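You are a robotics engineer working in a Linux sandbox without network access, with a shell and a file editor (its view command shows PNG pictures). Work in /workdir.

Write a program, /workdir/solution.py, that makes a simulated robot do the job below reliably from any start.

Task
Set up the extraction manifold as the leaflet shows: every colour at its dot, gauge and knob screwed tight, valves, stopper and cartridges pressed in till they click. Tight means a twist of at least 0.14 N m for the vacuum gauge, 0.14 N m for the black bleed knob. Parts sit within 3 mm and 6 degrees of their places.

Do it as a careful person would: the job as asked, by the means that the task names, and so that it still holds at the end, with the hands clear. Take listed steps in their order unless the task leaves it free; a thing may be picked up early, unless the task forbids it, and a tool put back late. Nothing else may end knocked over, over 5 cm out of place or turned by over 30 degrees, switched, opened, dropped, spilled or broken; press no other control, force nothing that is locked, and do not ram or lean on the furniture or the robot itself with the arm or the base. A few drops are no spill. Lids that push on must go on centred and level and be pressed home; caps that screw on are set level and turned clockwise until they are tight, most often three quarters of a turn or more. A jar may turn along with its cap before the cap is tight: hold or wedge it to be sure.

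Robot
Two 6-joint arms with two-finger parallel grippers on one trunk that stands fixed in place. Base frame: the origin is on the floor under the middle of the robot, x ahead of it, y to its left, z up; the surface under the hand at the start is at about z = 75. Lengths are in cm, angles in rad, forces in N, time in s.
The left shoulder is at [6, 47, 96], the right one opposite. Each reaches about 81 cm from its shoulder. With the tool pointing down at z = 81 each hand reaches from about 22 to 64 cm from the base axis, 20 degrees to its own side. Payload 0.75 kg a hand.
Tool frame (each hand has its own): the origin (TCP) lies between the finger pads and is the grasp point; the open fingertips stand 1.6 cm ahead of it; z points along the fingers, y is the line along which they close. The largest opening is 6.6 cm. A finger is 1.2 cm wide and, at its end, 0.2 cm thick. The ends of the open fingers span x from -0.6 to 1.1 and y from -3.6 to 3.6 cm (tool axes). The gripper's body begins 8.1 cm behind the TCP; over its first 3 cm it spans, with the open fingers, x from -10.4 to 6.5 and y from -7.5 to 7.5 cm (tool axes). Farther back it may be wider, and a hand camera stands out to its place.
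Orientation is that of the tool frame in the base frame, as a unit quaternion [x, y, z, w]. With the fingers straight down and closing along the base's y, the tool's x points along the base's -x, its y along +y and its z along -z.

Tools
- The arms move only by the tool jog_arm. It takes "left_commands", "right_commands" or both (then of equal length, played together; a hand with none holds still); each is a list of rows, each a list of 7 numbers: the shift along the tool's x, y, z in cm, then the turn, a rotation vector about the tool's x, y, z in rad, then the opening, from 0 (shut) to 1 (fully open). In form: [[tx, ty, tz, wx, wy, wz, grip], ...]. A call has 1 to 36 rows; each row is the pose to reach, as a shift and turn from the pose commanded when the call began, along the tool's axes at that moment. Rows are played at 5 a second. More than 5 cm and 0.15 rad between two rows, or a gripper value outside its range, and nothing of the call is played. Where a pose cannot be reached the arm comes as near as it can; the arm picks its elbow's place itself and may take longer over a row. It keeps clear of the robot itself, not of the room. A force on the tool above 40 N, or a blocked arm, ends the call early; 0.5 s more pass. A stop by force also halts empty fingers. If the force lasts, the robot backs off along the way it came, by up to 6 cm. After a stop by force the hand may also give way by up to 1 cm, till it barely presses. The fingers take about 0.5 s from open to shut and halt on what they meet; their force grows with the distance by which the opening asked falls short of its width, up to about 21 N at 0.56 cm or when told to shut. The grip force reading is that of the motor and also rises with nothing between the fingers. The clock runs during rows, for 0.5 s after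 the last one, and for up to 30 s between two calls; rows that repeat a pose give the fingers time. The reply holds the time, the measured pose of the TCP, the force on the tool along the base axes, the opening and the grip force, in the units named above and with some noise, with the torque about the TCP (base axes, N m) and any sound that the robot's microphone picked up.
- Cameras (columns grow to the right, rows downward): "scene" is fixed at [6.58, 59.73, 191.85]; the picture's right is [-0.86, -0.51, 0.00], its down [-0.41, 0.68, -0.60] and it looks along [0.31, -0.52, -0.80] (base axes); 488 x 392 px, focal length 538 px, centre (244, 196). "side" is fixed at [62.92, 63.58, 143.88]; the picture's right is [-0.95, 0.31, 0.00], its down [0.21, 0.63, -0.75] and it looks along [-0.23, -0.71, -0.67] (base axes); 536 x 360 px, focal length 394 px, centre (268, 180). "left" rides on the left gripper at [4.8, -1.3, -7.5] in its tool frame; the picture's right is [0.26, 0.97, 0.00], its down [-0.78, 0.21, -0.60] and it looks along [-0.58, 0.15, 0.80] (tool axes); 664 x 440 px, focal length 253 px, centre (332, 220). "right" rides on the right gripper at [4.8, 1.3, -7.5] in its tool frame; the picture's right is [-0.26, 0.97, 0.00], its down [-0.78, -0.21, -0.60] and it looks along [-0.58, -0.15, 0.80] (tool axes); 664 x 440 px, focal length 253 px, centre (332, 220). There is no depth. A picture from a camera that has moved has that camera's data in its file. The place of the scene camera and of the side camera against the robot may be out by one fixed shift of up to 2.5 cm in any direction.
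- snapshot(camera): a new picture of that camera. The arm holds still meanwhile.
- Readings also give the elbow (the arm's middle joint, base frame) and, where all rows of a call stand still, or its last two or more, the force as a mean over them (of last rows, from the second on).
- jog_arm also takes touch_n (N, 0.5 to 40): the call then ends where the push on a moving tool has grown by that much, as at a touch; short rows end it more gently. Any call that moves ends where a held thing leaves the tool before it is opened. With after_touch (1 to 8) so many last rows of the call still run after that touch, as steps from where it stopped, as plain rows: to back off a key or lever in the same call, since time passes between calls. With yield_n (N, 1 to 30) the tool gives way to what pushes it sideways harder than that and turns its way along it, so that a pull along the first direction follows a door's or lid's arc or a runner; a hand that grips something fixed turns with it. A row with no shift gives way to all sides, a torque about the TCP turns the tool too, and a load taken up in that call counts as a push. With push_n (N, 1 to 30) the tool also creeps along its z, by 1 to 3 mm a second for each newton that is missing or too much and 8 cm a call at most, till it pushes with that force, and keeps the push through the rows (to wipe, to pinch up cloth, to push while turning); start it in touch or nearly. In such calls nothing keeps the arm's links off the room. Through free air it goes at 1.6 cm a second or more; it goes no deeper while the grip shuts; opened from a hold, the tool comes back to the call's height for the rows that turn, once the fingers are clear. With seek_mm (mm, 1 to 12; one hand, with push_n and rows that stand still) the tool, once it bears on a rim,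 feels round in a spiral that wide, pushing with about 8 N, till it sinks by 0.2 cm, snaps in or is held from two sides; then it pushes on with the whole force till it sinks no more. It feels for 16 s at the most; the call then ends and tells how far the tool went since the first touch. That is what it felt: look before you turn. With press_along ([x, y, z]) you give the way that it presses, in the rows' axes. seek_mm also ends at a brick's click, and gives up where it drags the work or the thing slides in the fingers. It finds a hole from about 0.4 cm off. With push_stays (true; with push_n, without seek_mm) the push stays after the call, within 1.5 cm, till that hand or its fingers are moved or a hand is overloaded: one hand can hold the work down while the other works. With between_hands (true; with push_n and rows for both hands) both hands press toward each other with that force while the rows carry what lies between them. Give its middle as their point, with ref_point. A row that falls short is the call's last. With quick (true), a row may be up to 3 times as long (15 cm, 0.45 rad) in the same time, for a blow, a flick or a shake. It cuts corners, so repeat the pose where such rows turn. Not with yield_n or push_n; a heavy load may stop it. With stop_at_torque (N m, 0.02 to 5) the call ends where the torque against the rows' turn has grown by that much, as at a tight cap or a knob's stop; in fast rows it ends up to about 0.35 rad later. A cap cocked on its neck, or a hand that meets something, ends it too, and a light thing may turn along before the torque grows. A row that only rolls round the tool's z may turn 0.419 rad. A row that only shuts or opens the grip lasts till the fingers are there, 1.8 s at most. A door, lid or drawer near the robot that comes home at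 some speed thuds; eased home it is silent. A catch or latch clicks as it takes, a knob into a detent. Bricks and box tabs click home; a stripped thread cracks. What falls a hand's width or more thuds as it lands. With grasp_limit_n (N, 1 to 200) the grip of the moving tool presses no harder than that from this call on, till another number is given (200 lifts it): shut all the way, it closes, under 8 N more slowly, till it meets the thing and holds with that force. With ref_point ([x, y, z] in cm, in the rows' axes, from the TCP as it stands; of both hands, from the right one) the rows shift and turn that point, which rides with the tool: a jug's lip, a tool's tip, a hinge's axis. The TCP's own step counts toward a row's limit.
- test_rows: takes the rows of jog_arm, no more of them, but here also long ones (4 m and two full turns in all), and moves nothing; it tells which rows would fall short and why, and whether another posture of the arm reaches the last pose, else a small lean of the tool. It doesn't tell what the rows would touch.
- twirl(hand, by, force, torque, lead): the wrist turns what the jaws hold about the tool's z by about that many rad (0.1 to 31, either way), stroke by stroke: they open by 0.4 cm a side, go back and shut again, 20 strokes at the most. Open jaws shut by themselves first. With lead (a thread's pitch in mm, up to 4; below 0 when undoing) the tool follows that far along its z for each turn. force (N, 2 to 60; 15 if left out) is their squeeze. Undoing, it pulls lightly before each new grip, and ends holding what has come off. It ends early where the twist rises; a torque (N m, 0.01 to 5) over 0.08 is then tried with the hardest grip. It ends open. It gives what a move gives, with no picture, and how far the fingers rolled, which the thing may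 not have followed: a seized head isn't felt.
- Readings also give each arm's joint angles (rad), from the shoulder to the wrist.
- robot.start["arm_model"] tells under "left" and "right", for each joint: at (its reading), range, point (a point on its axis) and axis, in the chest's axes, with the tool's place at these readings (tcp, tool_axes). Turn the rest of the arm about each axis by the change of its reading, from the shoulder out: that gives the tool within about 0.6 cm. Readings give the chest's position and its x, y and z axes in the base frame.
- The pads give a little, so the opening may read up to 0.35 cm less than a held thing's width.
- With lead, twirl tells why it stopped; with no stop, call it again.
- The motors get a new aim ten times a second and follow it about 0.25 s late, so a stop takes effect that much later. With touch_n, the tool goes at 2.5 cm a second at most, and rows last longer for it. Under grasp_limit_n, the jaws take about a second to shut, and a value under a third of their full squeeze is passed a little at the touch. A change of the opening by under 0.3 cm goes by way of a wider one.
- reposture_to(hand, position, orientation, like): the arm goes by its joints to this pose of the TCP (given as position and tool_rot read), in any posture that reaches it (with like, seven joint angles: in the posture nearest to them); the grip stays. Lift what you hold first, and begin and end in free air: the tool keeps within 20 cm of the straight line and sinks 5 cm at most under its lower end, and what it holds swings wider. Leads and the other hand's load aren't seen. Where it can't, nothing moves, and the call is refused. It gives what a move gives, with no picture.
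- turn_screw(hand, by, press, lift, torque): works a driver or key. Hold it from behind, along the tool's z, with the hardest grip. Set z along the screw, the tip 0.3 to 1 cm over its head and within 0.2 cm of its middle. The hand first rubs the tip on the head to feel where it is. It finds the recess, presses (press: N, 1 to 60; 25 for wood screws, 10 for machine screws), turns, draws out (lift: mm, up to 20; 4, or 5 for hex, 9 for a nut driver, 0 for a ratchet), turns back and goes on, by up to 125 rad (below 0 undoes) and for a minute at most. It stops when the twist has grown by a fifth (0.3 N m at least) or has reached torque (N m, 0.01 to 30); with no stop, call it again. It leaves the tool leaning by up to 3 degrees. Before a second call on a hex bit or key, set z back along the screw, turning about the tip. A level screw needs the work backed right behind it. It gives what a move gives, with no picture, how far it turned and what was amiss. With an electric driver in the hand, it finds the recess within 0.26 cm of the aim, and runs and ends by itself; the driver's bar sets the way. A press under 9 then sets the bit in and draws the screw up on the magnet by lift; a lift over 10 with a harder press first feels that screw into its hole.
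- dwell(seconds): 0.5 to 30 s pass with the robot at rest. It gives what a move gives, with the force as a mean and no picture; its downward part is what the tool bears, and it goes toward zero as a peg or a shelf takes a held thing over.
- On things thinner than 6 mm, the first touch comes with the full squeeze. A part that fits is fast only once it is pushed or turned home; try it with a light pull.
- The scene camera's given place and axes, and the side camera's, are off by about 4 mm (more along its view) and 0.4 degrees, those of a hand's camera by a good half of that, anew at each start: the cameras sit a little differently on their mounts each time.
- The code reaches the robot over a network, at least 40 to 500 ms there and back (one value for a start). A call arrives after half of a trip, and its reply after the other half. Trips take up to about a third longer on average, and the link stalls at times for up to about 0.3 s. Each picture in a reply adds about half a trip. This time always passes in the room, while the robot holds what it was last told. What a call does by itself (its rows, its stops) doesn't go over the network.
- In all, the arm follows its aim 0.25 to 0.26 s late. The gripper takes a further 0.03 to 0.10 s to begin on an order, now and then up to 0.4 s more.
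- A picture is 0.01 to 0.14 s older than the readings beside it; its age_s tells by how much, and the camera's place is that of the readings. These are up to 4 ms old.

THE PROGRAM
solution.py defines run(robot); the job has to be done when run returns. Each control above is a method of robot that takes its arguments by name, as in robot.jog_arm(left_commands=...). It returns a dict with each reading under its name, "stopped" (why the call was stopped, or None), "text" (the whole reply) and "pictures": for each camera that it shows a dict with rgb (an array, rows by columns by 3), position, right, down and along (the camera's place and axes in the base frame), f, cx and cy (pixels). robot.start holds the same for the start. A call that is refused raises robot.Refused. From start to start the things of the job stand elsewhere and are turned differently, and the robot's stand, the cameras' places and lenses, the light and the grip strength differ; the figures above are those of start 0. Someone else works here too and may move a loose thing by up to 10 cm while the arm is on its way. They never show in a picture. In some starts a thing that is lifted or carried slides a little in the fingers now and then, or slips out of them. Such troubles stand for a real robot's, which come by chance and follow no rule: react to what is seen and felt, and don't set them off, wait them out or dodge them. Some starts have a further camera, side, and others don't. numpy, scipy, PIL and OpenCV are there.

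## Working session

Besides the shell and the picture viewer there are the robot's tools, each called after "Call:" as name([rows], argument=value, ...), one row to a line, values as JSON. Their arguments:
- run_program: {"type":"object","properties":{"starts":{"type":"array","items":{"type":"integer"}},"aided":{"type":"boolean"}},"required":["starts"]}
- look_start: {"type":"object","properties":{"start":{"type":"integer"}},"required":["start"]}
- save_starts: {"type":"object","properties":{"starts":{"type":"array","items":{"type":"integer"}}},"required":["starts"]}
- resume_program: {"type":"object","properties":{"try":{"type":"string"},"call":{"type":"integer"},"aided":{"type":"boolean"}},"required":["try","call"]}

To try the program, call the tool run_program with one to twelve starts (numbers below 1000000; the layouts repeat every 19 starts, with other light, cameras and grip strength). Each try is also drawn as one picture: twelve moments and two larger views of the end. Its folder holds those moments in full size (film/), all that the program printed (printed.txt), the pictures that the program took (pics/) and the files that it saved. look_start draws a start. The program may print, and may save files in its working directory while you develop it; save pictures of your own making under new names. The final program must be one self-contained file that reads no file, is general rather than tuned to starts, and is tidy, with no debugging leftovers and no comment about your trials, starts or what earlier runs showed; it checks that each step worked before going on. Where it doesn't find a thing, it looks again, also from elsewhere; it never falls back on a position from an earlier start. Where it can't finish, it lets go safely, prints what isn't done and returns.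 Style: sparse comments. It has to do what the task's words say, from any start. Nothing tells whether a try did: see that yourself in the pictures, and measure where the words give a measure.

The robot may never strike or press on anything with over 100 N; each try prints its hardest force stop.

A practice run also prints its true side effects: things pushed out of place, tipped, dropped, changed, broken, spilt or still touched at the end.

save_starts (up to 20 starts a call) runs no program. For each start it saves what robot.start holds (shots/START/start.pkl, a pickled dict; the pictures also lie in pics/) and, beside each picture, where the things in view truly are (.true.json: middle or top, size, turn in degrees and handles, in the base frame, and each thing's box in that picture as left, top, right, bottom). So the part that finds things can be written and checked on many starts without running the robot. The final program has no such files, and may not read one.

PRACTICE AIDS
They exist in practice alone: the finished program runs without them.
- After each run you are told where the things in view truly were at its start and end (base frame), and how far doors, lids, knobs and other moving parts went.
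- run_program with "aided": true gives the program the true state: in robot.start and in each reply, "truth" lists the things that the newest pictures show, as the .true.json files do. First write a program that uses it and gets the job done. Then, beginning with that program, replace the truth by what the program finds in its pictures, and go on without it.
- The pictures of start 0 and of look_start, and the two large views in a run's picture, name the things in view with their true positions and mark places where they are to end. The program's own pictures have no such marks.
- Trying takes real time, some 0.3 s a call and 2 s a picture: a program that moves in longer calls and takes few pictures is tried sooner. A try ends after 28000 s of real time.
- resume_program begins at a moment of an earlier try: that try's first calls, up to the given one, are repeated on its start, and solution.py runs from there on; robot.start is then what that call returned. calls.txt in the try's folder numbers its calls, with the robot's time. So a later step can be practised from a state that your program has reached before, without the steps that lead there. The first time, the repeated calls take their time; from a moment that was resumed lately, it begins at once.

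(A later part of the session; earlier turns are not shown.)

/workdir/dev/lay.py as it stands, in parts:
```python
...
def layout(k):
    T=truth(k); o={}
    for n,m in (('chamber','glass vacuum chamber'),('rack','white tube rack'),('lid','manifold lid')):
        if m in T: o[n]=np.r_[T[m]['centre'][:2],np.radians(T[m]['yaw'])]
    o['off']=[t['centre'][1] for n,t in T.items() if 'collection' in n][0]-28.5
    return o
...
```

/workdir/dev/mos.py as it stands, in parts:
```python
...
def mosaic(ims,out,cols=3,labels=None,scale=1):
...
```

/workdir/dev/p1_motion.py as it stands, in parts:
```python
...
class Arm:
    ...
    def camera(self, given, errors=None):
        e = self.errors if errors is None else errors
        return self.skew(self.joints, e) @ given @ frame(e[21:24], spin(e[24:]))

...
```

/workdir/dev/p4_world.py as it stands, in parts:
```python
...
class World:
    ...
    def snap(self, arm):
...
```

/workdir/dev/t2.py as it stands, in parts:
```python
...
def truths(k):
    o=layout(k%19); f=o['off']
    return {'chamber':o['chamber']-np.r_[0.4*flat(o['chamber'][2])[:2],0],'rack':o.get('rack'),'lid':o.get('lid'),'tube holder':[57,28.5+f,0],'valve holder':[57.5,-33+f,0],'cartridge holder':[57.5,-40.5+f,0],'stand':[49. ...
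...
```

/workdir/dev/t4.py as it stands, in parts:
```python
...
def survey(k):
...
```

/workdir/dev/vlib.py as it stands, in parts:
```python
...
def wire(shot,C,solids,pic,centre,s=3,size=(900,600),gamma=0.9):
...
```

```bash
cd /workdir/dev; cat p3_models.py p4_world.py
```

```text
# ---------------------------------------------------------------- the things of the job

BENCH, WHITE, STEEL, SLATE = (0.72, 0.72, 0.70), (0.76, 0.75, 0.76), (0.58, 0.58, 0.6), (0.21, 0.23, 0.27)
PAINT = {"red": (0.62, 0.15, 0.14), "yellow": (0.72, 0.58, 0.16), "green": (0.17, 0.45, 0.22),
         "blue": (0.15, 0.28, 0.6), "purple": (0.4, 0.19, 0.53), "black": (0.14, 0.14, 0.14), "brass": (0.62, 0.45, 0.15)}
COLOURS = ["red", "yellow", "green", "blue", "purple"]
DOTS = dict(zip(COLOURS + ["black"], (np.arange(6) - 2.5) * 3.2))
PORTS = {"knob": -15.7, "gauge": 16.5}
STUD_TOP, SOCKET_TOP, RACK_TOP, RIM = 8.04, 3.47, 5.4, 10.95

FINGER = [
    np.array([[x, y, 1.8] for x in (-0.2, 0.78) for y in (0.03, 0.2)]
             + [[x, y, -6] for x in (-3.1, 2.4) for y in (0.95, 3.1)]),
    np.array([[1.8 + 1.05 * np.cos(a), y, -5.05 + 1.05 * np.sin(a)] for a in np.arange(12) / 1.91 for y in (0.85, 2.75)]
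             + [[x, y, z] for x, z in ((-3.1, -6), (-3.1, -7.5), (1.4, -7.5)) for y in (0.95, 3.)])]


class Part:
    """A round part with its origin at its lower end. It rests on a thing or in a hand."""

    def __init__(self, kind, colour=None):
        self.kind, self.colour = kind, colour
        self.name = f"{colour} {kind}" if colour else kind
        self.home, self.place = None, np.eye(4)
        paint, plastic = np.array(PAINT[colour or "black"]), (0.66, 0.66, 0.66)
        self.body = {
            "tube": [drum(0, 0, (6.16, 7.95), 0.8, paint * 0.85).telling()],
            "valve": [drum(0, 0, (1.22, 2.36), 0.81, paint).telling(), drum(0, 0, (2.36, 3.17), 0.58, WHITE),
                      spot(0, 0, 3.17, 0.21, (0.3, 0.3, 0.3), 0.3)],
            "stopper": [drum(0, 0, (0.8, 2.31), 0.7, paint)],
            "cartridge": [drum(0, 0, (1.2, 3.92), 0.79, plastic), drum(0, 0, (3.92, 5.9), 0.79, paint).telling(),
                          drum(0, 0, (5.9, 6.6), 0.79, plastic), drum(0, 0, (6.6, 6.68), 1.05, (0.7, 0.7, 0.7)),
                          spot(0, 0, 6.68, 0.62, (0.35, 0.35, 0.35))],
            "gauge": [drum(0, 0, (0, 1.42), 0.7, PAINT["brass"], 0.), drum(0, 0, (1.42, 3.28), 2.1, (0.5, 0.5, 0.5)),
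                      spot(0, 0, 3.28, 1.93, (0.85, 0.85, 0.87)).telling()],
            "knob": [drum(0, 0, (0, 1.21), 0.7, PAINT["brass"], 0.), drum(0, 0, (1.21, 2.39), 1.4, paint)],
        }[kind]

    @property
    def solids(self):
        return self.body

    def rest(self, home, place):
        if self.home is not None:
            self.home.parts.remove(self)
        self.home, self.place = home, place
        if home is not None:
            home.parts.append(self)


class Thing:
    """Something that stands level: its solids, the surfaces by which it is searched for, and its outer size."""

    def __init__(self, name, body, probes, size, loose=False, slots=(), band=0., seat=0.):
        self.name, self.body, self.probes, self.size, self.loose = name, body, probes, size, loose
        self.slots, self.band, self.seat = slots, band, seat
        self.level, self.known, self.parts = 0., False, []

    @property
    def solids(self):
        return self.body + [s for part in self.parts for s in placed(part.body, part.place)]


def make_chamber():
    brass, z = PAINT["brass"], 6.13
    body = [box(11.27, 4.89, (0.45, RIM), (0.78, 0.86, 0.84), 0.6, False),
            rod([PORTS["knob"], 0.86, z], [PORTS["knob"], 3., z], 0.38, brass, 0.3).telling()]
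    body += [drum(a * 9.8, b * 3.6, (0, 0.32), 0.68, (0.33, 0.33, 0.33)) for a in (1, -1) for b in (1, -1)]
    body += [rod([x, -4.9, 1.85], [x, -4.88, 1.85], 0.46, np.array(PAINT[c]) * 0.6 + 0.18).telling() for c, x in DOTS.items()]
    probes = [(PORTS["knob"], 2., z, "brass", 1)]
    for x in PORTS.values():
        s = np.sign(x)
        body += [box((x - 0.86, x + 0.86), 0.86, (z - 0.97, z + 0.97), brass), drum(x, 0, (z + 0.97, STUD_TOP), 0.39, brass),
                 rod([s * 11.77, 0, z], [x - s * 0.86, 0, z], 0.49, brass), rod([s * 11.27, 0, z], [s * 11.77, 0, z], 0.8, brass, 0)]
        probes += [(x, 0, z, "brass", 3), (s * 13.2, 0, z, "brass", 2)]
    probes += [(x, y, z, "glass", 0.7) for x in (-9, -3, 3, 9) for y in (-3, 3)]
    return Thing("chamber", body, probes, (11.3, 4.9, RIM), True)


def make_rack():
    body = [box(10.5, 4.1, (0, 0.2), WHITE, 0.3)]
    body += [box(9.9, 1.95, z, WHITE, 0.3) for z in ((1.7, 2.1), (4.8, RACK_TOP))]
    body += [box((s * 9.9, s * 10.3), 1.95, (0.2, 8.6), WHITE, 0.3) for s in (1, -1)]
    for c, x in DOTS.items():
        body += [spot(x, -1.45, RACK_TOP, 0.45, PAINT[c]).telling(), spot(x, 0, RACK_TOP, 0.88, (0.45, 0.44, 0.44))]
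    return Thing("rack", body, [(DOTS[c], -1.45, RACK_TOP, c, 1) for c in COLOURS], (10.5, 4.1, 8.6), True)


def make_lid():
    body = [box(11.6, 5.2, (0, 1.47), WHITE, 0.5), box(9.93, 1.45, (1.47, 2.67), WHITE, 0.5)]
    for c, x in DOTS.items():
        body += [spot(x, -3.2, 1.47, 0.68, PAINT[c]).telling(), drum(x, 0, (2.67, SOCKET_TOP), 0.61, STEEL),
                 spot(x, 0, SOCKET_TOP, 0.4, PAINT["black"])]
    return Thing("lid", body, [(x, -3.2, 1.47, c, 1) for c, x in DOTS.items()], (11.6, 5.2, 3.5), True)


def make_holder(name, count, half, top, band, seat, height):
    slots = (np.arange(count) - (count - 1) / 2) * 3.8
    body = [box(half, 1.6, (0.3, top), SLATE), box(half + 1.2, 1.6, (0, 0.3), SLATE)]
    probes = [(x, 0, band, "colour", 1.5) for x in slots] + [(x, 0, 0.3, "black", 1) for x in np.linspace(-half, half, 7)]
    probes += [(s * (half + 3), 0, 0.3, "pale", 1) for s in (1, -1)]
    return Thing(name, body, probes, (half + 1.2, 1.6, height), False, slots, band, seat)


def make_stand():
    probes = [(x, y, 0.5, "black", 0.6) for x in (-5, -3, -1) for y in (-1, 1)] + [(3.5, 0, 3.8, "pale", 2), (-3.2, 0, 2.9, "black", 2)]
    probes += [(x, y, 0.5, "pale", 0.5) for x, y in ((-8, 0), (-4, 3.6), (-4, -3.6), (0, 3.6), (0, -3.6))]
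    probes += [(x, y, 0.5, "black", 0.6) for x in (1, 5.3) for y in (-1.4, 1.4)]
    return Thing("stand", [box(6., 2., (0, 0.5), SLATE)], probes, (6., 2., 3.8), False, (), 0., 0.5)


# ---------------------------------------------------------------- where things are

MODEL_NOISE = np.diag(np.repeat([0.03, 0.003], 3) ** 2)


class World:
    """One Kalman filter over the arms' errors, the bench's height and the places of the things."""

    def __init__(self, link, arms):
        self.link, self.arms = link, arms
        self.chamber, self.rack, self.lid, self.stand = make_chamber(), make_rack(), make_lid(), make_stand()
        self.tubes = make_holder("tube holder", 5, 9.28, 3.3, 7.45, 0.4, 9.2)
        self.valves = make_holder("valve holder", 6, 11.2, 1.55, 2.7, 0.8, 4.)
        self.cartridges = make_holder("cartridge holder", 5, 9.28, 3.1, 5.3, 0.4, 7.1)
        self.things = [self.lid, self.rack, self.valves, self.cartridges, self.tubes, self.stand, self.chamber]
        self.parts = {}
        spread = np.r_[1., ERROR_SPREAD, ERROR_SPREAD, np.ones(3 * len(self.things))]
        self.x, self.P = np.r_[75., np.zeros(len(spread) - 1)], np.diag(spread ** 2)
        n = len(ERROR_SPREAD)
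        self.index = {arm: 1 + k * n + np.arange(n) for k, arm in enumerate(arms)}
        self.index.update({thing: 1 + 2 * n + 3 * k + np.arange(3) for k, thing in enumerate(self.things)})
        self.last_joints = {arm: arm.joints for arm in arms}

    @property
    def bench(self):
        return self.x[0]

    def pose(self, thing, x=None):
        x = self.x if x is None else x
        a, b, yaw = x[self.index[thing]]
        return frame([a, b, x[0] + thing.level], rot_z(yaw))

    def where(self, part):
        return self.pose(part.home) @ part.place

    def put(self, thing, T, shift=1., turn=0.1):
        i = self.index[thing]
        self.x[i] = [*T[:2, 3], heading(T[:2, 0])]
        self.P[i, :] = self.P[:, i] = 0
        self.P[i, i] = np.square([shift, shift, turn])
        thing.known = True

    def loosen(self, thing, shift, turn):
        i = self.index[thing]
        self.P[i, i] += np.square([shift, shift, turn])

    def scenery(self, *without):
        """All known solids in the base frame, those in the hands too."""
        out = [s for arm in self.arms if arm.load is not None and arm.load not in without
               for s in placed(arm.load.body, arm.pose @ arm.hold)]
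        for thing in self.things:
            if thing.known and thing not in without:
                own = thing.body + [s for p in thing.parts if p not in without for s in placed(p.body, p.place)]
                out += placed(own, self.pose(thing))
        return out

    def snap(self, arm):
        shot = Shot(self.link.picture(arm.name))
        shot.hide_fingers(inv(arm.pose) @ arm.camera(shot.T), arm.read("opening"))
        kept = np.exp(-0.02 - np.linalg.norm((arm.joints - self.last_joints[arm]) * [1, 1, 1, 1, 1, 0.3]) / 0.4)
        self.last_joints[arm], i = arm.joints, self.index[arm][6:12]
        self.x[i] *= kept
        self.P[i, :] *= kept
        self.P[:, i] *= kept
        self.P[i, i] += (1 - kept ** 2) * ERROR_SPREAD[6:12] ** 2
        arm.errors = self.x[self.index[arm]]
        return shot

    def slopes(self, arm, shot, thing, pivot):
        """How the thing would seem to move before the camera with each value of the state."""
        C, T = arm.camera(shot.T), self.pose(thing)
        H = np.zeros((6, len(self.x)))
        for i in [0, *self.index[arm], *self.index[thing]]:
            x = self.x.copy()
            x[i] += 1e-4
            H[:, i] = nudge(T, C @ inv(arm.camera(shot.T, x[self.index[arm]])) @ self.pose(thing, x), pivot) * 1e4
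        return H

    def match(self, arm, shot, thing, widest=30):
        T = self.pose(thing)
        pivot = at(T, [0, 0, thing.size[2] / 2])
        H = self.slopes(arm, shot, thing, pivot)
        fit = Fit(shot, arm.camera(shot.T), thing.solids, T, 2 * (H @ self.P @ H.T + MODEL_NOISE), pivot,
                  self.scenery(thing), widest)
        fit.H = H
        return fit

    def absorb(self, arm, fit):
        soften = np.linalg.inv(np.eye(6) + fit.information @ (MODEL_NOISE + fit.H @ self.P @ fit.H.T))
        gain = self.P @ fit.H.T @ soften
        self.x = self.x + gain @ fit.pull
        self.P = self.P - gain @ fit.information @ fit.H @ self.P
        self.P = (self.P + self.P.T) / 2
        for each in self.arms:
            each.errors = self.x[self.index[each]]

    def sight(self, arm, shot, thing):
        """Updates a thing from a picture, searching the whole picture where it is not in its place."""
        if thing.known:
            if thing.loose:
                self.loosen(thing, 0.1, 0.01)
            fit = self.match(arm, shot, thing)
            if fit.share > 0.55 and fit.count > 25:
                self.absorb(arm, fit)
                return True
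            if not thing.loose:
                return False
        return self.search(arm, shot, thing)

    def search(self, arm, shot, thing):
        before, best = (self.x.copy(), self.P.copy(), thing.known), None
        for T in guesses(shot, arm.camera(shot.T), thing.probes, self.bench + thing.level, thing is self.chamber):
            if any(o.known and not o.loose and o is not thing and (np.abs(at(inv(self.pose(o)), T[:3, 3])[:2]) <
                                                                   np.add(o.size[:2], 1)).all() for o in self.things):
                continue
            self.put(thing, T, 0.6, 0.04)
            if not thing.loose and not self.stock(arm, shot, thing):
                continue
            fit = self.match(arm, shot, thing, 12)
            if fit.share < 0.68 or fit.count < (40 if thing is self.stand else 65):
                continue
            marks = fit.good[np.array([s.mark for s in thing.solids])[fit.outline.owner]]
            if marks.sum() > max(8, 0.45 * len(marks)) and (best is None or fit.count * fit.share > best[0]):
                best = fit.count * fit.share, fit, T, [(p, p.place) for p in thing.parts]
        self.x, self.P, thing.known = before
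        if not thing.loose:
            self.unstock(thing)
        if best is None:
            return False
        _, fit, T, parts = best
        self.put(thing, T, 3., 0.3)
        for part, place in parts:
            part.rest(thing, place)
            self.parts[part.name] = part
        self.absorb(arm, fit)
        return True

    def unstock(self, thing):
        for part in list(thing.parts):
            part.rest(None, part.place)

    def stock(self, arm, shot, thing):
        """Reads which part stands in each place of a holder. False unless the set is complete."""
        self.unstock(thing)
        if thing is self.stand:
            for kind, x in (("knob", -3.2), ("gauge", 3.5)):
                Part(kind).rest(thing, frame([x, 0, thing.seat]))
            return True
        T, C = self.match(arm, shot, thing, 10).T, arm.camera(shot.T)
        names = list(DOTS)[:len(thing.slots)]
        votes = np.zeros((len(names), len(names)))
        for k, x in enumerate(thing.slots):
            middle = at(T, [x, 0, thing.band])
            ring = [middle + 0.7 * flat(heading(C[:2, 3] - middle[:2]) + a) + [0, 0, z] for a in (-0.7, 0, 0.7) for z in (-0.3, 0, 0.3)]
            uv = shot.pixels(C, np.array(ring))
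            if shot.sees(uv).mean() < 0.6:
                return False
            votes[k] = [shot.sample(uv, shot.likeness(c)).mean() * (0.3 if c == "black" else 1) for c in names]
        slots, picks = linear_sum_assignment(-votes)
        for k, c in zip(slots, picks):
            kind = thing.name.split()[0]
            part = Part("stopper") if names[c] == "black" else Part(kind, names[c])
            part.rest(thing, frame([thing.slots[k], 0, thing.seat]))
        return votes[slots, picks].min() > -0.25


def guesses(shot, C, probes, level, two_ways=False, cell=0.4):
    """Likely level poses of a thing: where most of its probes fall on surfaces of their kind."""
    xs, ys = np.arange(4, 92, cell), np.arange(-72, 60, cell)
    grid = np.stack(np.meshgrid(xs, ys, indexing="ij"), -1).reshape(-1, 2)
    maps = {}
    for _, _, z, kind, _ in probes:
        if (z, kind) not in maps:
            points = np.c_[grid, np.full(len(grid), level + z)]
            uv, to = shot.pixels(C, points), points - C[:3, 3]
            seen = shot.sees(uv) & (to @ C[:3, 2] > 3) & (np.linalg.norm(to, axis=1) < -2.2 * to[:, 2])
            image = (shot.sample(uv, shot.likeness(kind)) * seen - ~seen * 0.2).astype(np.float32).reshape(len(xs), len(ys))
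            maps[z, kind] = cv2.GaussianBlur(cv2.dilate(image, np.ones((3, 3))), (0, 0), 0.8)
    edge = int(18 / cell)
    nx, ny = len(xs) - 2 * edge, len(ys) - 2 * edge
    turns = np.radians(np.arange(0, 360, 3))
    score = np.zeros((len(turns), nx, ny), np.float32)
    for k, turn in enumerate(turns):
        for x, y, z, kind, weight in probes:
            i, j = np.round(rot_z(turn)[:2, :2] @ [x, y] / cell).astype(int) + edge
            score[k] += weight * maps[z, kind][i:i + nx, j:j + ny]
    out, least = [], 0.2 * sum(p[4] for p in probes)
    while len(out) < 4 and score.max() > least:
        least = max(least, 0.6 * score.max())
        k, i, j = np.unravel_index(score.argmax(), score.shape)
        out.append(frame([xs[i + edge], ys[j + edge], level], rot_z(turns[k])))
        score[np.arange(k - 5, k + 6) % len(turns), max(i - 5, 0):i + 6, max(j - 5, 0):j + 6] = -np.inf
    if two_ways and out:
        out.append(out[0] @ frame([0.8, 0, 0], rot_z(np.pi)))
    return out
```

```bash
cd /workdir/dev; cat dbg.py e5.py vlib.py mos.py t4.py
```

```text
import pickle, time
np.set_printoptions(linewidth=200,suppress=True,precision=2)
LOG=[]; SHOTS=[]; TRUTH={}
_call=Link.call
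def _truth(r):
    t=r.get('truth')
    if t:
        for x in (t if isinstance(t,list) else t.get('things',[])): TRUTH[x['name']]=x
def call(self,name,**o):
    r=_call(self,name,**o); _truth(r)
    LOG.append(dict(name=name,o=o,r={k:v for k,v in r.items() if k!='pictures'}))
    return r
Link.call=call
def picture(self,camera,tag=''):
    r=self.robot.snapshot(camera=camera); _truth(r); p=r['pictures'][camera]
    LOG.append(dict(name='snapshot',o=camera,r={}))
    SHOTS.append(dict(cam=camera,tag=tag,n=len(LOG),pic=p,r={k:v for k,v in self.now.items() if k!='pictures'},truth=r.get('truth')))
    return p
Link.picture=picture
def extra(r):
    import re
    return ' | '.join(l for l in r['text'].split('\n') if not re.match(r'(left|right)_(position|tool_rot|force|ft_torque|opening|grip_force|joint angles|elbow)|chest|clock|truth|(left|right) joints allow',l))
def save(): pickle.dump(dict(log=LOG,shots=SHOTS),open('data.pkl','wb'))
def view(target,facing,tilt,dist):
    d=np.sin(tilt)*flat(facing)-np.cos(tilt)*UP
    T=tool([0,0,0],facing,tilt-0.33)
    return shifted(T,np.array(target)-dist*d-at(T,[4.8,0,-7.5]))
def run(robot):
  try:
    L=Link(robot)
    left,right=Arm(L,'left'),Arm(L,'right')
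    park={left:tool([30,42,104],-0.2),right:tool([30,-42,104],0.2)}
    for a in (left,right): a.reposture(park[a])
    L.picture('scene')
    for a,s,views in ((left,1,[((54,20),-1.4),((60,8),-0.5),((38,-8),-1.0),((54,20),0.9)]),(right,-1,[((57,-41),1.4),((60,-20),0.5),((38,-10),1.0),((57,-41),-0.9)])):
        for t,f in views:
            a.move(view([*t,77],f,0.55,36),step=4.5); L.picture(a.name)
        a.move(park[a],step=4.5)
  finally: save()
import os
for f in ('p1_motion.py','p2_vision.py','p3_models.py','p4_world.py'): exec(compile(open('/workdir/dev/'+f).read(),f,'exec'))
import pickle,json
from mos import mosaic
np.set_printoptions(linewidth=200,suppress=True,precision=2)
def darkmask(shot,pic):
    g=cv2.GaussianBlur(pic['rgb'].astype(np.float32),(0,0),1)
    return g
def overlay(shot,C,solids,pic,s=3,crop=None,fit=None):
    im=cv2.resize(pic['rgb'],None,fx=s,fy=s,interpolation=cv2.INTER_CUBIC)
    im=(255*(im/255.)**0.75).astype(np.uint8)
    o=fit.outline if fit is not None else Outline(shot,C,solids,0.02)
    uv=shot.pixels(C,o.points)
    for k,p in enumerate((uv+0.5)*s-0.5):
        col=(0,255,0) if fit is None or fit.good[k]>0.5 else (255,0,0)
        cv2.circle(im,(int(round(p[0])),int(round(p[1]))),1,col,-1)
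    if crop:
        c=((uv.min(0)+uv.max(0))/2*s).astype(int) if len(uv) else np.array([0,0])
        x=int(np.clip(c[0]-crop[0]//2,0,im.shape[1]-crop[0]));y=int(np.clip(c[1]-crop[1]//2,0,im.shape[0]-crop[1]))
        im=im[y:y+crop[1],x:x+crop[0]]
    return im

class Replay:
    def __init__(s,start): s.start=start
    def snapshot(s,camera): return {'pictures':{camera:s.pic}}
def setup(k):
    rob=Replay(pickle.load(open(f'/workdir/shots/{k%19}/start.pkl','rb'))); L=Link(rob); arms=[Arm(L,'left'),Arm(L,'right')]
    return rob,L,{a.name:a for a in arms},World(L,arms)
def wire(shot,C,solids,pic,centre,s=3,size=(900,600),gamma=0.9):
    im=cv2.resize(pic['rgb'],None,fx=s,fy=s,interpolation=cv2.INTER_CUBIC); im=(255*(im/255.)**gamma).astype(np.uint8)
    for x in solids:
        p,_=x.edges(C[:3,3],shot.f*0.8)
        for u in (shot.pixels(C,p[(p-C[:3,3])@C[:3,2]>1])+0.5)*s-0.5:
            if abs(u).max()<1e4: cv2.circle(im,(int(round(u[0])),int(round(u[1]))),1,(255,0,0),-1)
    c=(shot.pixels(C,np.array(centre))*s).astype(int)
    x=int(np.clip(c[0]-size[0]//2,0,im.shape[1]-size[0]));y=int(np.clip(c[1]-size[1]//2,0,im.shape[0]-size[1]))
    return im[y:y+size[1],x:x+size[0]]
import pickle,sys,numpy as np
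from PIL import Image,ImageDraw
def mosaic(ims,out,cols=3,labels=None,scale=1):
    w=max(i.shape[1] for i in ims); h=max(i.shape[0] for i in ims)
    w=int(w*scale);h=int(h*scale)
    M=Image.new('RGB',(w*cols,h*((len(ims)+cols-1)//cols)))
    for j,i in enumerate(ims):
        im=Image.fromarray(np.ascontiguousarray(i))
        if scale!=1: im=im.resize((int(im.width*scale),int(im.height*scale)),Image.LANCZOS)
        if labels: ImageDraw.Draw(im).text((3,3),str(labels[j]),fill=(255,0,0))
        M.paste(im,(w*(j%cols),h*(j//cols)))
    M.save(out)
if __name__=='__main__':
    D=pickle.load(open(sys.argv[1],'rb'))['shots']; idx=eval(sys.argv[2])
    mosaic([D[i]['pic']['rgb'] for i in idx],'/workdir/tmp/m.png',int(sys.argv[3]) if len(sys.argv)>3 else 3,[f"{i} {D[i]['tag']}" for i in idx],float(sys.argv[4]) if len(sys.argv)>4 else 1)
from t2 import *
def survey(k):
    D=pickle.load(open(f'../runs/008_start{k}/data.pkl','rb'))['shots']; rob,L,A,W=setup(k); o=''
    for i in range(1,9):
        d=D[i]; L.now=d['r']; rob.pic=d['pic']; a=A[d['cam']]
        s=W.snap(a); o+=f' {i}:'
        for th in W.things:
            kn=th.known
            if W.sight(a,s,th): o+=th.name[0].lower() if kn else th.name[0].upper()
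    return D,rob,L,A,W,o
def one(k):
    D,rob,L,A,W,o=survey(k); tr=truths(k)
    o=f'{k} {o} bench {W.bench:.2f}\n    '
    for th in W.things:
        e=W.x[W.index[th]]-tr[th.name]; e[2]=np.degrees(wrap(e[2]) if th.loose or th is W.stand else wrap(2*e[2])/2)
        o+=f'{th.name[:3]} {e.round(1) if th.known else None} '
    o+='\n    '+' '.join(''.join(p.name[0] for p in sorted(th.parts,key=lambda p:W.where(p)[0,3])) for th in (W.tubes,W.valves,W.cartridges))+f' {np.degrees(A["left"].errors[:6]).round(1)} {np.degrees(A["right"].errors[:6]).round(1)}'
    return o
if __name__=='__main__': print('\n'.join(Pool(2).map(one,[20,21,22,23,24,25,26,27,29,32])))
```

```bash
cd /workdir; ls; ls runs; cd dev; cat t2.py lay.py; time python t4.py
```

```text
dev
pics
runs
shots
solution.py
start0
tmp
002_start6
003_start0
004_start0
005_start0
006_start0
007_start0
007_start2
007_start9
008_start20
008_start21
008_start22
008_start23
008_start24
008_start25
008_start26
008_start27
008_start29
008_start32
from vlib import *
from lay import layout
import sys
from multiprocessing import Pool
def truths(k):
    o=layout(k%19); f=o['off']
    return {'chamber':o['chamber']-np.r_[0.4*flat(o['chamber'][2])[:2],0],'rack':o.get('rack'),'lid':o.get('lid'),'tube holder':[57,28.5+f,0],'valve holder':[57.5,-33+f,0],'cartridge holder':[57.5,-40.5+f,0],'stand':[49.5,20.5+f,0]}
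def one(k):
    D=pickle.load(open(f'../runs/008_start{k}/data.pkl','rb'))['shots']; tr=truths(k); out=[]
    for i in range(1,9):
        rob,L,A,W=setup(k)
        d=D[i]; L.now=d['r']; rob.pic=d['pic']; a=A[d['cam']]
        s=W.snap(a)
        for th in W.things:
            for T in guesses(s,a.camera(s.T),th.probes,75,th is W.chamber):
                W.put(th,T,.5,.04); ok=th.loose or W.stock(a,s,th); f=W.match(a,s,th,10); th.known=False
                t=tr[th.name]; dy=wrap(heading(T[:2,0])-t[2]); dy=min(abs(dy),abs(wrap(dy+np.pi))) if th.slots is not None and len(th.slots) else abs(dy)
                out.append((k,i,th.name,np.linalg.norm(T[:2,3]-t[:2])<2.8 and dy<0.25,ok,f.share,f.count,f.expected))
    return out
if __name__=='__main__':
    R=sum(Pool(2).map(one,[20,21,22,23,24,25,26,27,29,32]),[]); pickle.dump(R,open('../tmp/R.pkl','wb'))
    for n in ['lid','rack','valve holder','cartridge holder','tube holder','stand','chamber']:
        print(n)
        for k in sorted({r[0] for r in R}):
            g=[r for r in R if r[0]==k and r[2]==n]
            best={}
            for r in g:
                if r[3] and (r[1] not in best or r[5]>best[r[1]][5]): best[r[1]]=r
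            bad=sorted([r for r in g if not r[3] and r[4] and r[6]>25 and r[5]>0.45],key=lambda r:-r[5])[:3]
            fm=lambda r:f"{r[1]}:{r[5]*100:.0f}/{r[6]:.0f}{'' if r[4] else 'x'}"
            print('  ',k,' '.join(map(fm,best.values())),' BAD',' '.join(map(fm,bad)))
from vlib import *
import glob
def truth(k):
    T={}
    for f in glob.glob(f'/workdir/shots/{k}/pics/*.true.json'):
        for t in json.load(open(f))['things']: T[t['name']]=t
    return T
def layout(k):
    T=truth(k); o={}
    for n,m in (('chamber','glass vacuum chamber'),('rack','white tube rack'),('lid','manifold lid')):
        if m in T: o[n]=np.r_[T[m]['centre'][:2],np.radians(T[m]['yaw'])]
    o['off']=[t['centre'][1] for n,t in T.items() if 'collection' in n][0]-28.5
    return o
if __name__=='__main__':
    ims=[]
    for k in range(19):
        o=layout(k); im=np.full((440,340,3),255,np.uint8)
        px=lambda p:(int(4*p[0]),int(220-4*p[1]))
        def rect(p,a,b,c):
            q=[px(at(frame([p[0],p[1],0],rot_z(p[2])),[i*a,j*b,0])) for i,j in ((1,1),(1,-1),(-1,-1),(-1,1))]
            cv2.polylines(im,[np.array(q)],True,c,1)
        for y in (47,-47): cv2.circle(im,px((6,y)),57*4,(200,200,255),1)
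        cv2.line(im,px((17,60)),px((17,-60)),(0,0,0))
        f=o['off']
        for p,a,b in (((57,28.5+f,0),10.5,1.6),((57.5,-33+f,0),12.4,1.6),((57.5,-40.5+f,0),10.5,1.6),((49.5,20.5+f,0),6,2),((82,-2.7+f,0),8,21)): rect(p,a,b,(0,0,0))
        for n,a,b,c in (('chamber',11.3,4.9,(0,150,0)),('rack',10.5,4.1,(255,0,0)),('lid',11.6,5.2,(0,0,255))):
            if n in o:
                rect(o[n],a,b,c); cv2.circle(im,px(at(frame([*o[n][:2],0],rot_z(o[n][2])),[-8,0,0])),3,(255,0,0),-1)
        rect(o['chamber'],17,0.8,(180,130,0))
        ims.append(im)
    mosaic(ims,'../tmp/m.png',7,list(range(19)),0.8)
20  1:LTS 2:lts 3:lRVCtsC 4:ts 5:lrvctsc 6:rvcc 7:lrvctsc 8:rvc bench 74.98
    lid [ 0.2 -0.2  0.2] rac [ 0.2 -0.3  0. ] val [ 0.2 -0.4  0.1] car [ 0.2 -0.4  0.1] tub [ 0.2 -0.2  0.1] sta [ 0.2 -0.3  0.2] cha [ 0.2 -0.3 -0.2] 
    ybprg grspyb pgybr [-0.3  0.8 -1.9  1.2  3.  -1.6] [ 1.6 -0.4 -0.2 -5.1 -0.2 -2.2]
21  1:LT 2:lt 3:ltC 4:lt 5:lVCtc 6:Rvcc 7:lrvtc 8:rvc bench 74.72
    lid [-0.2  0.1  0.4] rac [-0.1 -0.   0.3] val [-0.2 -0.2 -0. ] car [-0.2 -0.2 -0. ] tub [-0.2  0.1  0.1] sta None cha [-0.2 -0.1 -0.3] 
    ybprg grspyb pgybr [ 0.6 -0.   0.1 -1.7  0.6  2.7] [-0.9  0.2 -0.2  2.1  0.8 -2.4]
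22  1:T 2:Lt 3:lC 4:lt 5:lct 6:Rc 7:lrVctC 8:rvc bench 74.89
    lid [-0.5  0.2 -0.2] rac [-0.5  0.2  0.2] val [-0.5  0.2 -0.2] car [-0.6  0.2 -0.2] tub [-0.4  0.2 -0. ] sta None cha [-0.5  0.2  0.4] 
    ybprg grspyb pgybr [ 0.2 -0.3  0.3 -0.6  0.2  1.1] [-1.5 -0.1  0.1  4.1  1.9 -4.9]
23  1:LTS 2:lt 3:lCsC 4:lts 5:lctc 6:Rcsc 7:lrVctsc 8:vc bench 74.82
    lid [ 0.2  0.8 -0.1] rac [0.5 0.7 0.7] val [0.6 0.6 0.5] car [0.7 0.6 0.5] tub [0.1 0.8 0.5] sta [0.2 0.7 0.5] cha [0.5 0.6 0.8] 
    ybprg grspyb pgybr [ 0.1  0.3 -0.   1.7  0.5  2.8] [ 0.1  0.  -0.4  1.1 -1.1  2.8]
24  1:T 2:LtC 3:ltSc 4:lts 5:lVCtsc 6:Rvcsc 7:lrvtsc 8:rvc bench 74.74
    lid [-0.4 -0.2  0.2] rac [-0.4 -0.4  0.5] val [-0.5 -0.4  0.1] car [-0.4 -0.5  0. ] tub [-0.5 -0.1  0.2] sta [-0.5 -0.2  0.2] cha [-0.5 -0.4  0.5] 
    ybprg grspyb pgybr [ 2.5 -0.6  0.2 -7.6  1.5  1.2] [ 0.2 -0.1  0.1 -0.8  0.6 -0.7]
25  1:LTS 2:lt 3:lCsC 4:lts 5:lctsc 6:lRcsc 7:lrVctsc 8:vc bench 74.74
    lid [ 0.5  0.2 -0.4] rac [0.6 0.2 0.3] val [0.7 0.2 0.2] car [0.7 0.2 0.2] tub [0.5 0.3 0.2] sta [0.5 0.3 0.1] cha [0.6 0.1 0.3] 
    ybprg grspyb pgybr [ 0.2 -0.1  0.3  0.  -1.4 -1.4] [-0.5  0.3 -0.1  2.3 -2.1  0.7]
26  1:LT 2:lt 3:ltC 4:lt 5:lVCtc 6:vcc 7:lvtc 8:Rvc bench 74.96
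    lid [-0.2 -0.7 -1. ] rac [-0.5 -0.6 -1. ] val [-0.6 -0.7 -0.6] car [-0.7 -0.8 -0.6] tub [ 0.  -0.6 -0.5] sta None cha [-0.3 -0.5 -0.3] 
    ybprg grspyb pgybr [ 0.  -0.  -0.2 -1.8 -1.1  0.8] [-1.2  0.1 -0.1  1.5  2.3 -3.6]
27  1:LT 2:ltC 3:lVCc 4:lt 5:lvct 6:Rvcc 7:lvctc 8:vc bench 74.51
    lid [-0.1 -0.1 -0.5] rac [-0.3 -0.2  0.2] val [-0.3 -0.3 -0.1] car [-0.3 -0.3 -0.1] tub [-0.1 -0.  -0. ] sta None cha [-0.3 -0.2 -0.3] 
    ybprg grspyb pgybr [-0.3 -0.   0.3  0.3  0.5  0.6] [-0.6 -0.2  0.2  0.9  0.9 -0.7]
29  1: 2:L 3:lTC 4:lt 5:lVCt 6:vcc 7:lRvtc 8:rvc bench 75.19
    lid [ 0.1 -0.  -0.4] rac [-0.  -0.  -0.1] val [-0.  -0.1 -0.1] car [-0.1 -0.1 -0.1] tub [ 0.2  0.1 -0.2] sta None cha [ 0.1  0.  -0.6] 
    ybprg grspyb pgybr [-1.8  0.3 -0.2  5.7 -1.3  1.3] [-0.5  0.7 -0.2  1.   0.5  4.2]
32  1:LT 2:lt 3:lVCC 4:lt 5:lvctc 6:Rvc 7:lrvctc 8:vcc bench 74.95
    lid [ 0.4  0.6 -0.1] rac [0.6 0.4 0.7] val [0.7 0.4 0.4] car [0.8 0.4 0.4] tub [0.3 0.5 0.4] sta None cha [ 0.6  0.2 -0. ] 
    ybprg grspyb pgybr [ 0.5 -0.2  0.  -0.4 -0.5  2.3] [-0.3  0.1 -0.6  1.8 -1.3 -1.4]
real	0m43.783s
user	1m25.409s
sys	0m0.131s
```

View /workdir/start0/pics/000_scene.png

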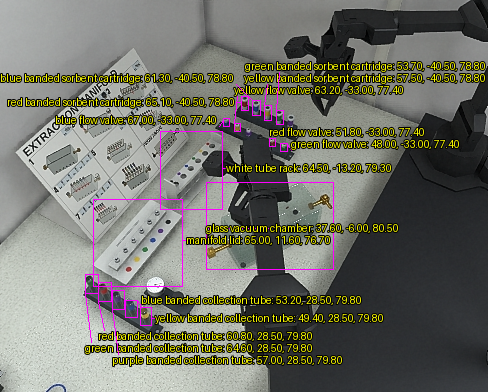

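View /workdir/start0/pics/000_side.png

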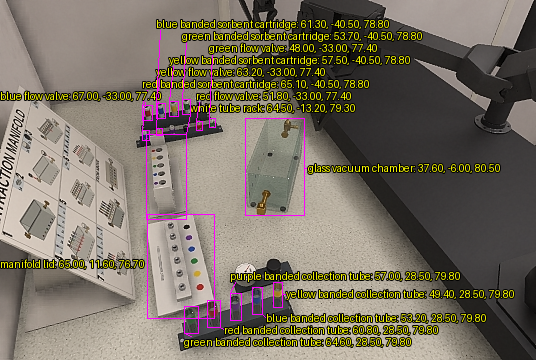

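```bash
cd /workdir/dev; python lay.py; python -c "
from lay import *
for k in range(19):
    o=layout(k); print(k,o['off'],*[ (n[:3],np.r_[o[n][:2],np.degrees(o[n][2])].round(0)) for n in ('chamber','rack','lid') if n in o])"
```

```text
0 0.0 ('cha', array([38., -6., 60.])) ('rac', array([ 64., -13.,  87.])) ('lid', array([ 65.,  12., -91.]))
1 0.0 ('cha', array([ 40., -10., 118.])) ('rac', array([ 64., -18., -75.])) ('lid', array([ 64.,   9., -92.]))
2 -10.0 ('cha', array([  42.,  -18., -111.])) ('rac', array([ 67., -24., -91.])) ('lid', array([ 63.,   1., -95.]))
3 0.0 ('cha', array([ 33.,  -3., -50.])) ('rac', array([ 60., -18., -95.])) ('lid', array([ 64.,   9., -90.]))
4 0.0 ('cha', array([ 46., -11., 107.])) ('rac', array([ 66., -15., -89.])) ('lid', array([ 64.,   9., -94.]))
5 -10.0 ('cha', array([ 42., -15.,  62.])) ('rac', array([ 63., -29., -83.])) ('lid', array([ 64.,  -1., -90.]))
6 0.0 ('cha', array([ 35., -15.,   8.])) ('rac', array([  61.,  -16., -103.])) ('lid', array([ 47.,   5., 176.]))
7 -10.0 ('cha', array([ 42., -12., -97.])) ('rac', array([ 60., -28.,  54.])) ('lid', array([ 64.,   2., -91.]))
8 0.0 ('cha', array([ 39., -14.,  57.])) ('rac', array([ 64., -15., -94.])) ('lid', array([ 63.,  12., -88.]))
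9 0.0 ('cha', array([ 44.,  -9., -94.])) ('rac', array([ 58., -15., -94.])) ('lid', array([ 64.,  14., -87.]))
10 -10.0 ('cha', array([38., -9., 29.])) ('rac', array([  43.,  -31., -168.])) ('lid', array([ 64.,   3., -86.]))
11 0.0 ('cha', array([ 34., -10., -82.])) ('rac', array([ 56., -15., -71.])) ('lid', array([ 65.,  13., -89.]))
12 0.0 ('cha', array([  43.,   -9., -130.])) ('rac', array([ 66., -15., -86.])) ('lid', array([ 65.,  11., -90.]))
13 0.0 ('cha', array([ 32., -22., -89.])) ('rac', array([ 55., -14., -92.])) ('lid', array([ 64.,  12., -96.]))
14 0.0 ('cha', array([44., -5., 97.])) ('rac', array([ 62., -17., 104.])) ('lid', array([ 63.,  10., -89.]))
15 -5.0 ('cha', array([ 41.,  -8., -86.])) ('rac', array([ 57., -24., -90.])) ('lid', array([ 65.,   6., -90.]))
16 0.0 ('cha', array([ 47.,  -7., -92.])) ('rac', array([ 66., -18., -76.])) ('lid', array([ 64.,   8., -96.]))
17 -10.0 ('cha', array([ 42., -13., -99.])) ('rac', array([ 58., -27.,  74.])) ('lid', array([ 63.,   2., -94.]))
18 0.0 ('cha', array([41., -8., 83.])) ('rac', array([ 61., -14.,  89.])) ('lid', array([ 64.,  14., -89.]))
```

View /workdir/tmp/m.png

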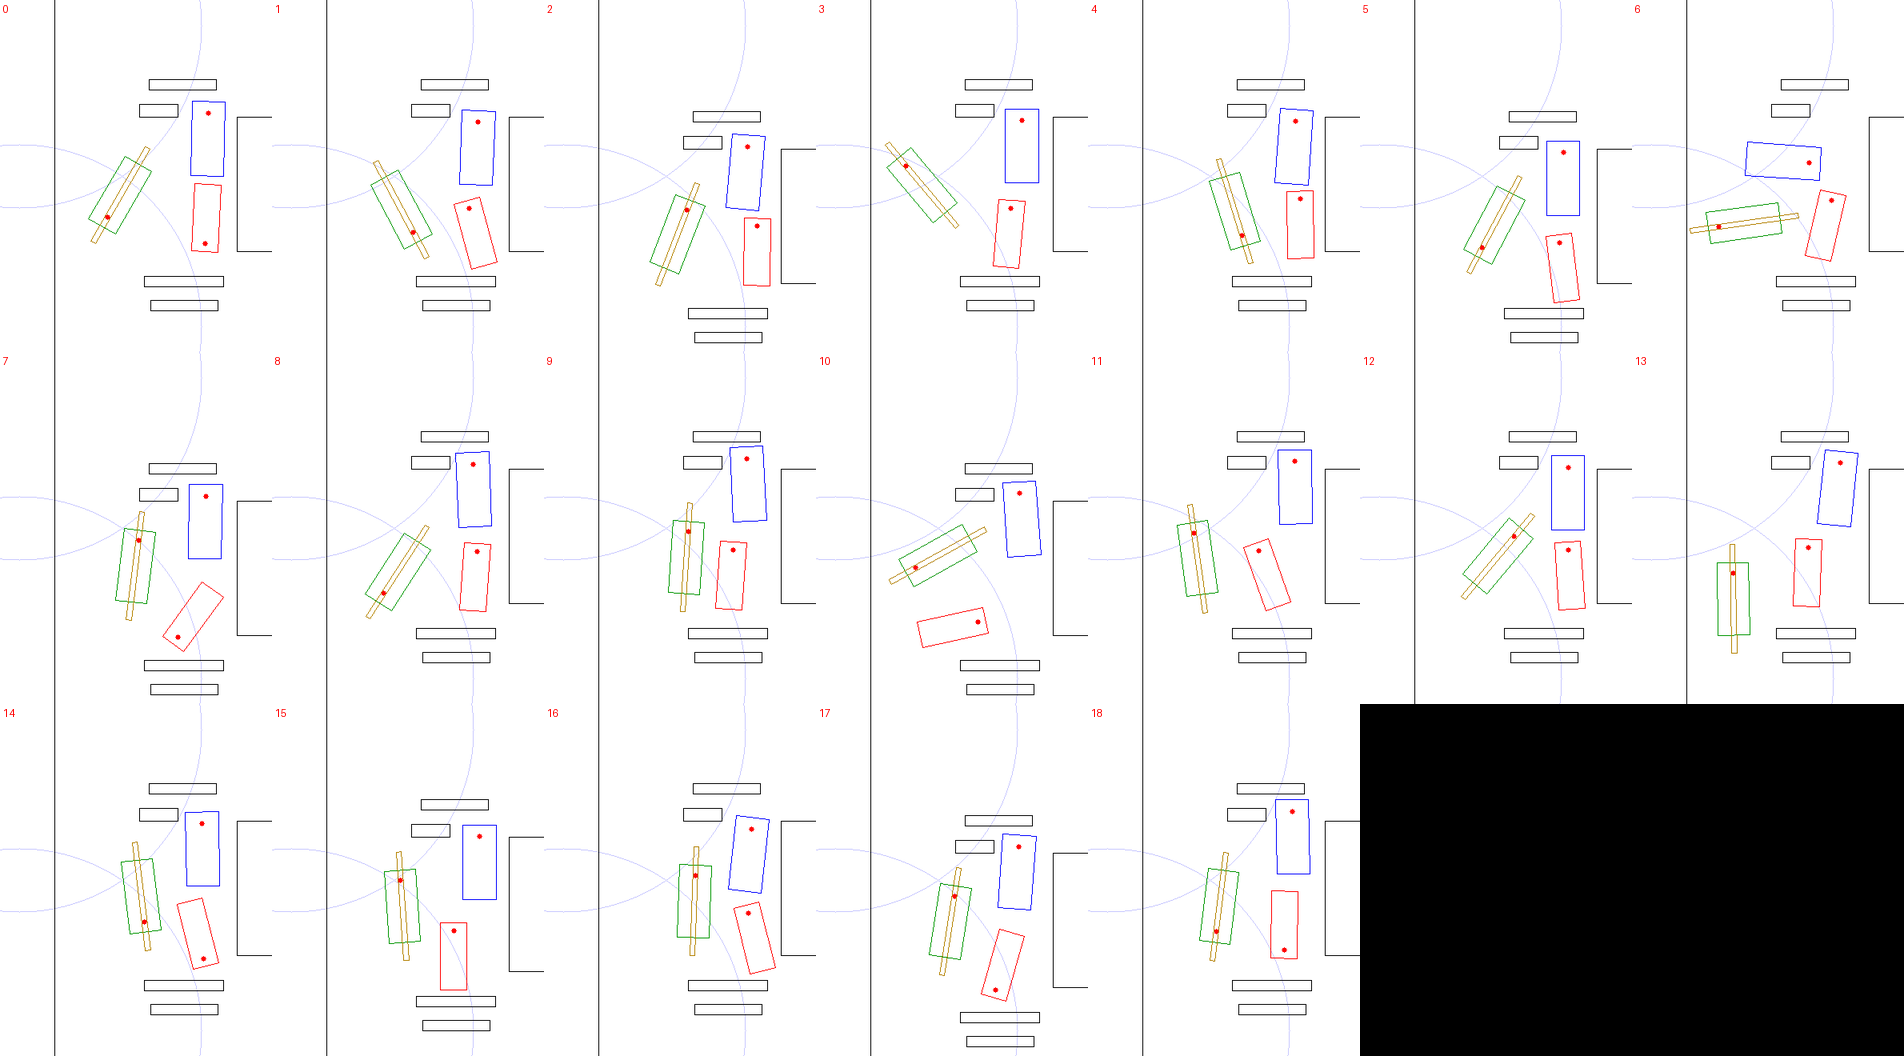

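```bash
cd /workdir/dev; cat > t9.py <<'E'
from t4 import *
def one(k):
    D,rob,L,A,W,o=survey(k); tr=truths(k); ims=[]
    t=tr['stand']; e=W.x[W.index[W.tubes]][:2]-tr['tube holder'][:2]
    for i in (1,4):
        d=D[i]; L.now=d['r']; rob.pic=d['pic']; a=A[d['cam']]; s=W.snap(a)
        ims.append(wire(s,a.camera(s.T),[],d['pic'],[t[0]+e[0],t[1]+e[1],76],3,(400,300)))
    return ims,np.sqrt(np.diag(W.P)[W.index[A['left']]])[[0,1,2,3,4,5,21,22,23,24,25,26]]
if __name__=='__main__':
    R=Pool(2).map(one,[20,21,22,26,27,29,32,24]); mosaic(sum([r[0] for r in R],[]),'../tmp/m.png',4); np.set_printoptions(precision=3); print(R[0][1])
E
python t9.py
```

```text
[0.006 0.009 0.01  0.003 0.009 0.006 0.104 0.187 0.166 0.003 0.004 0.004]
```

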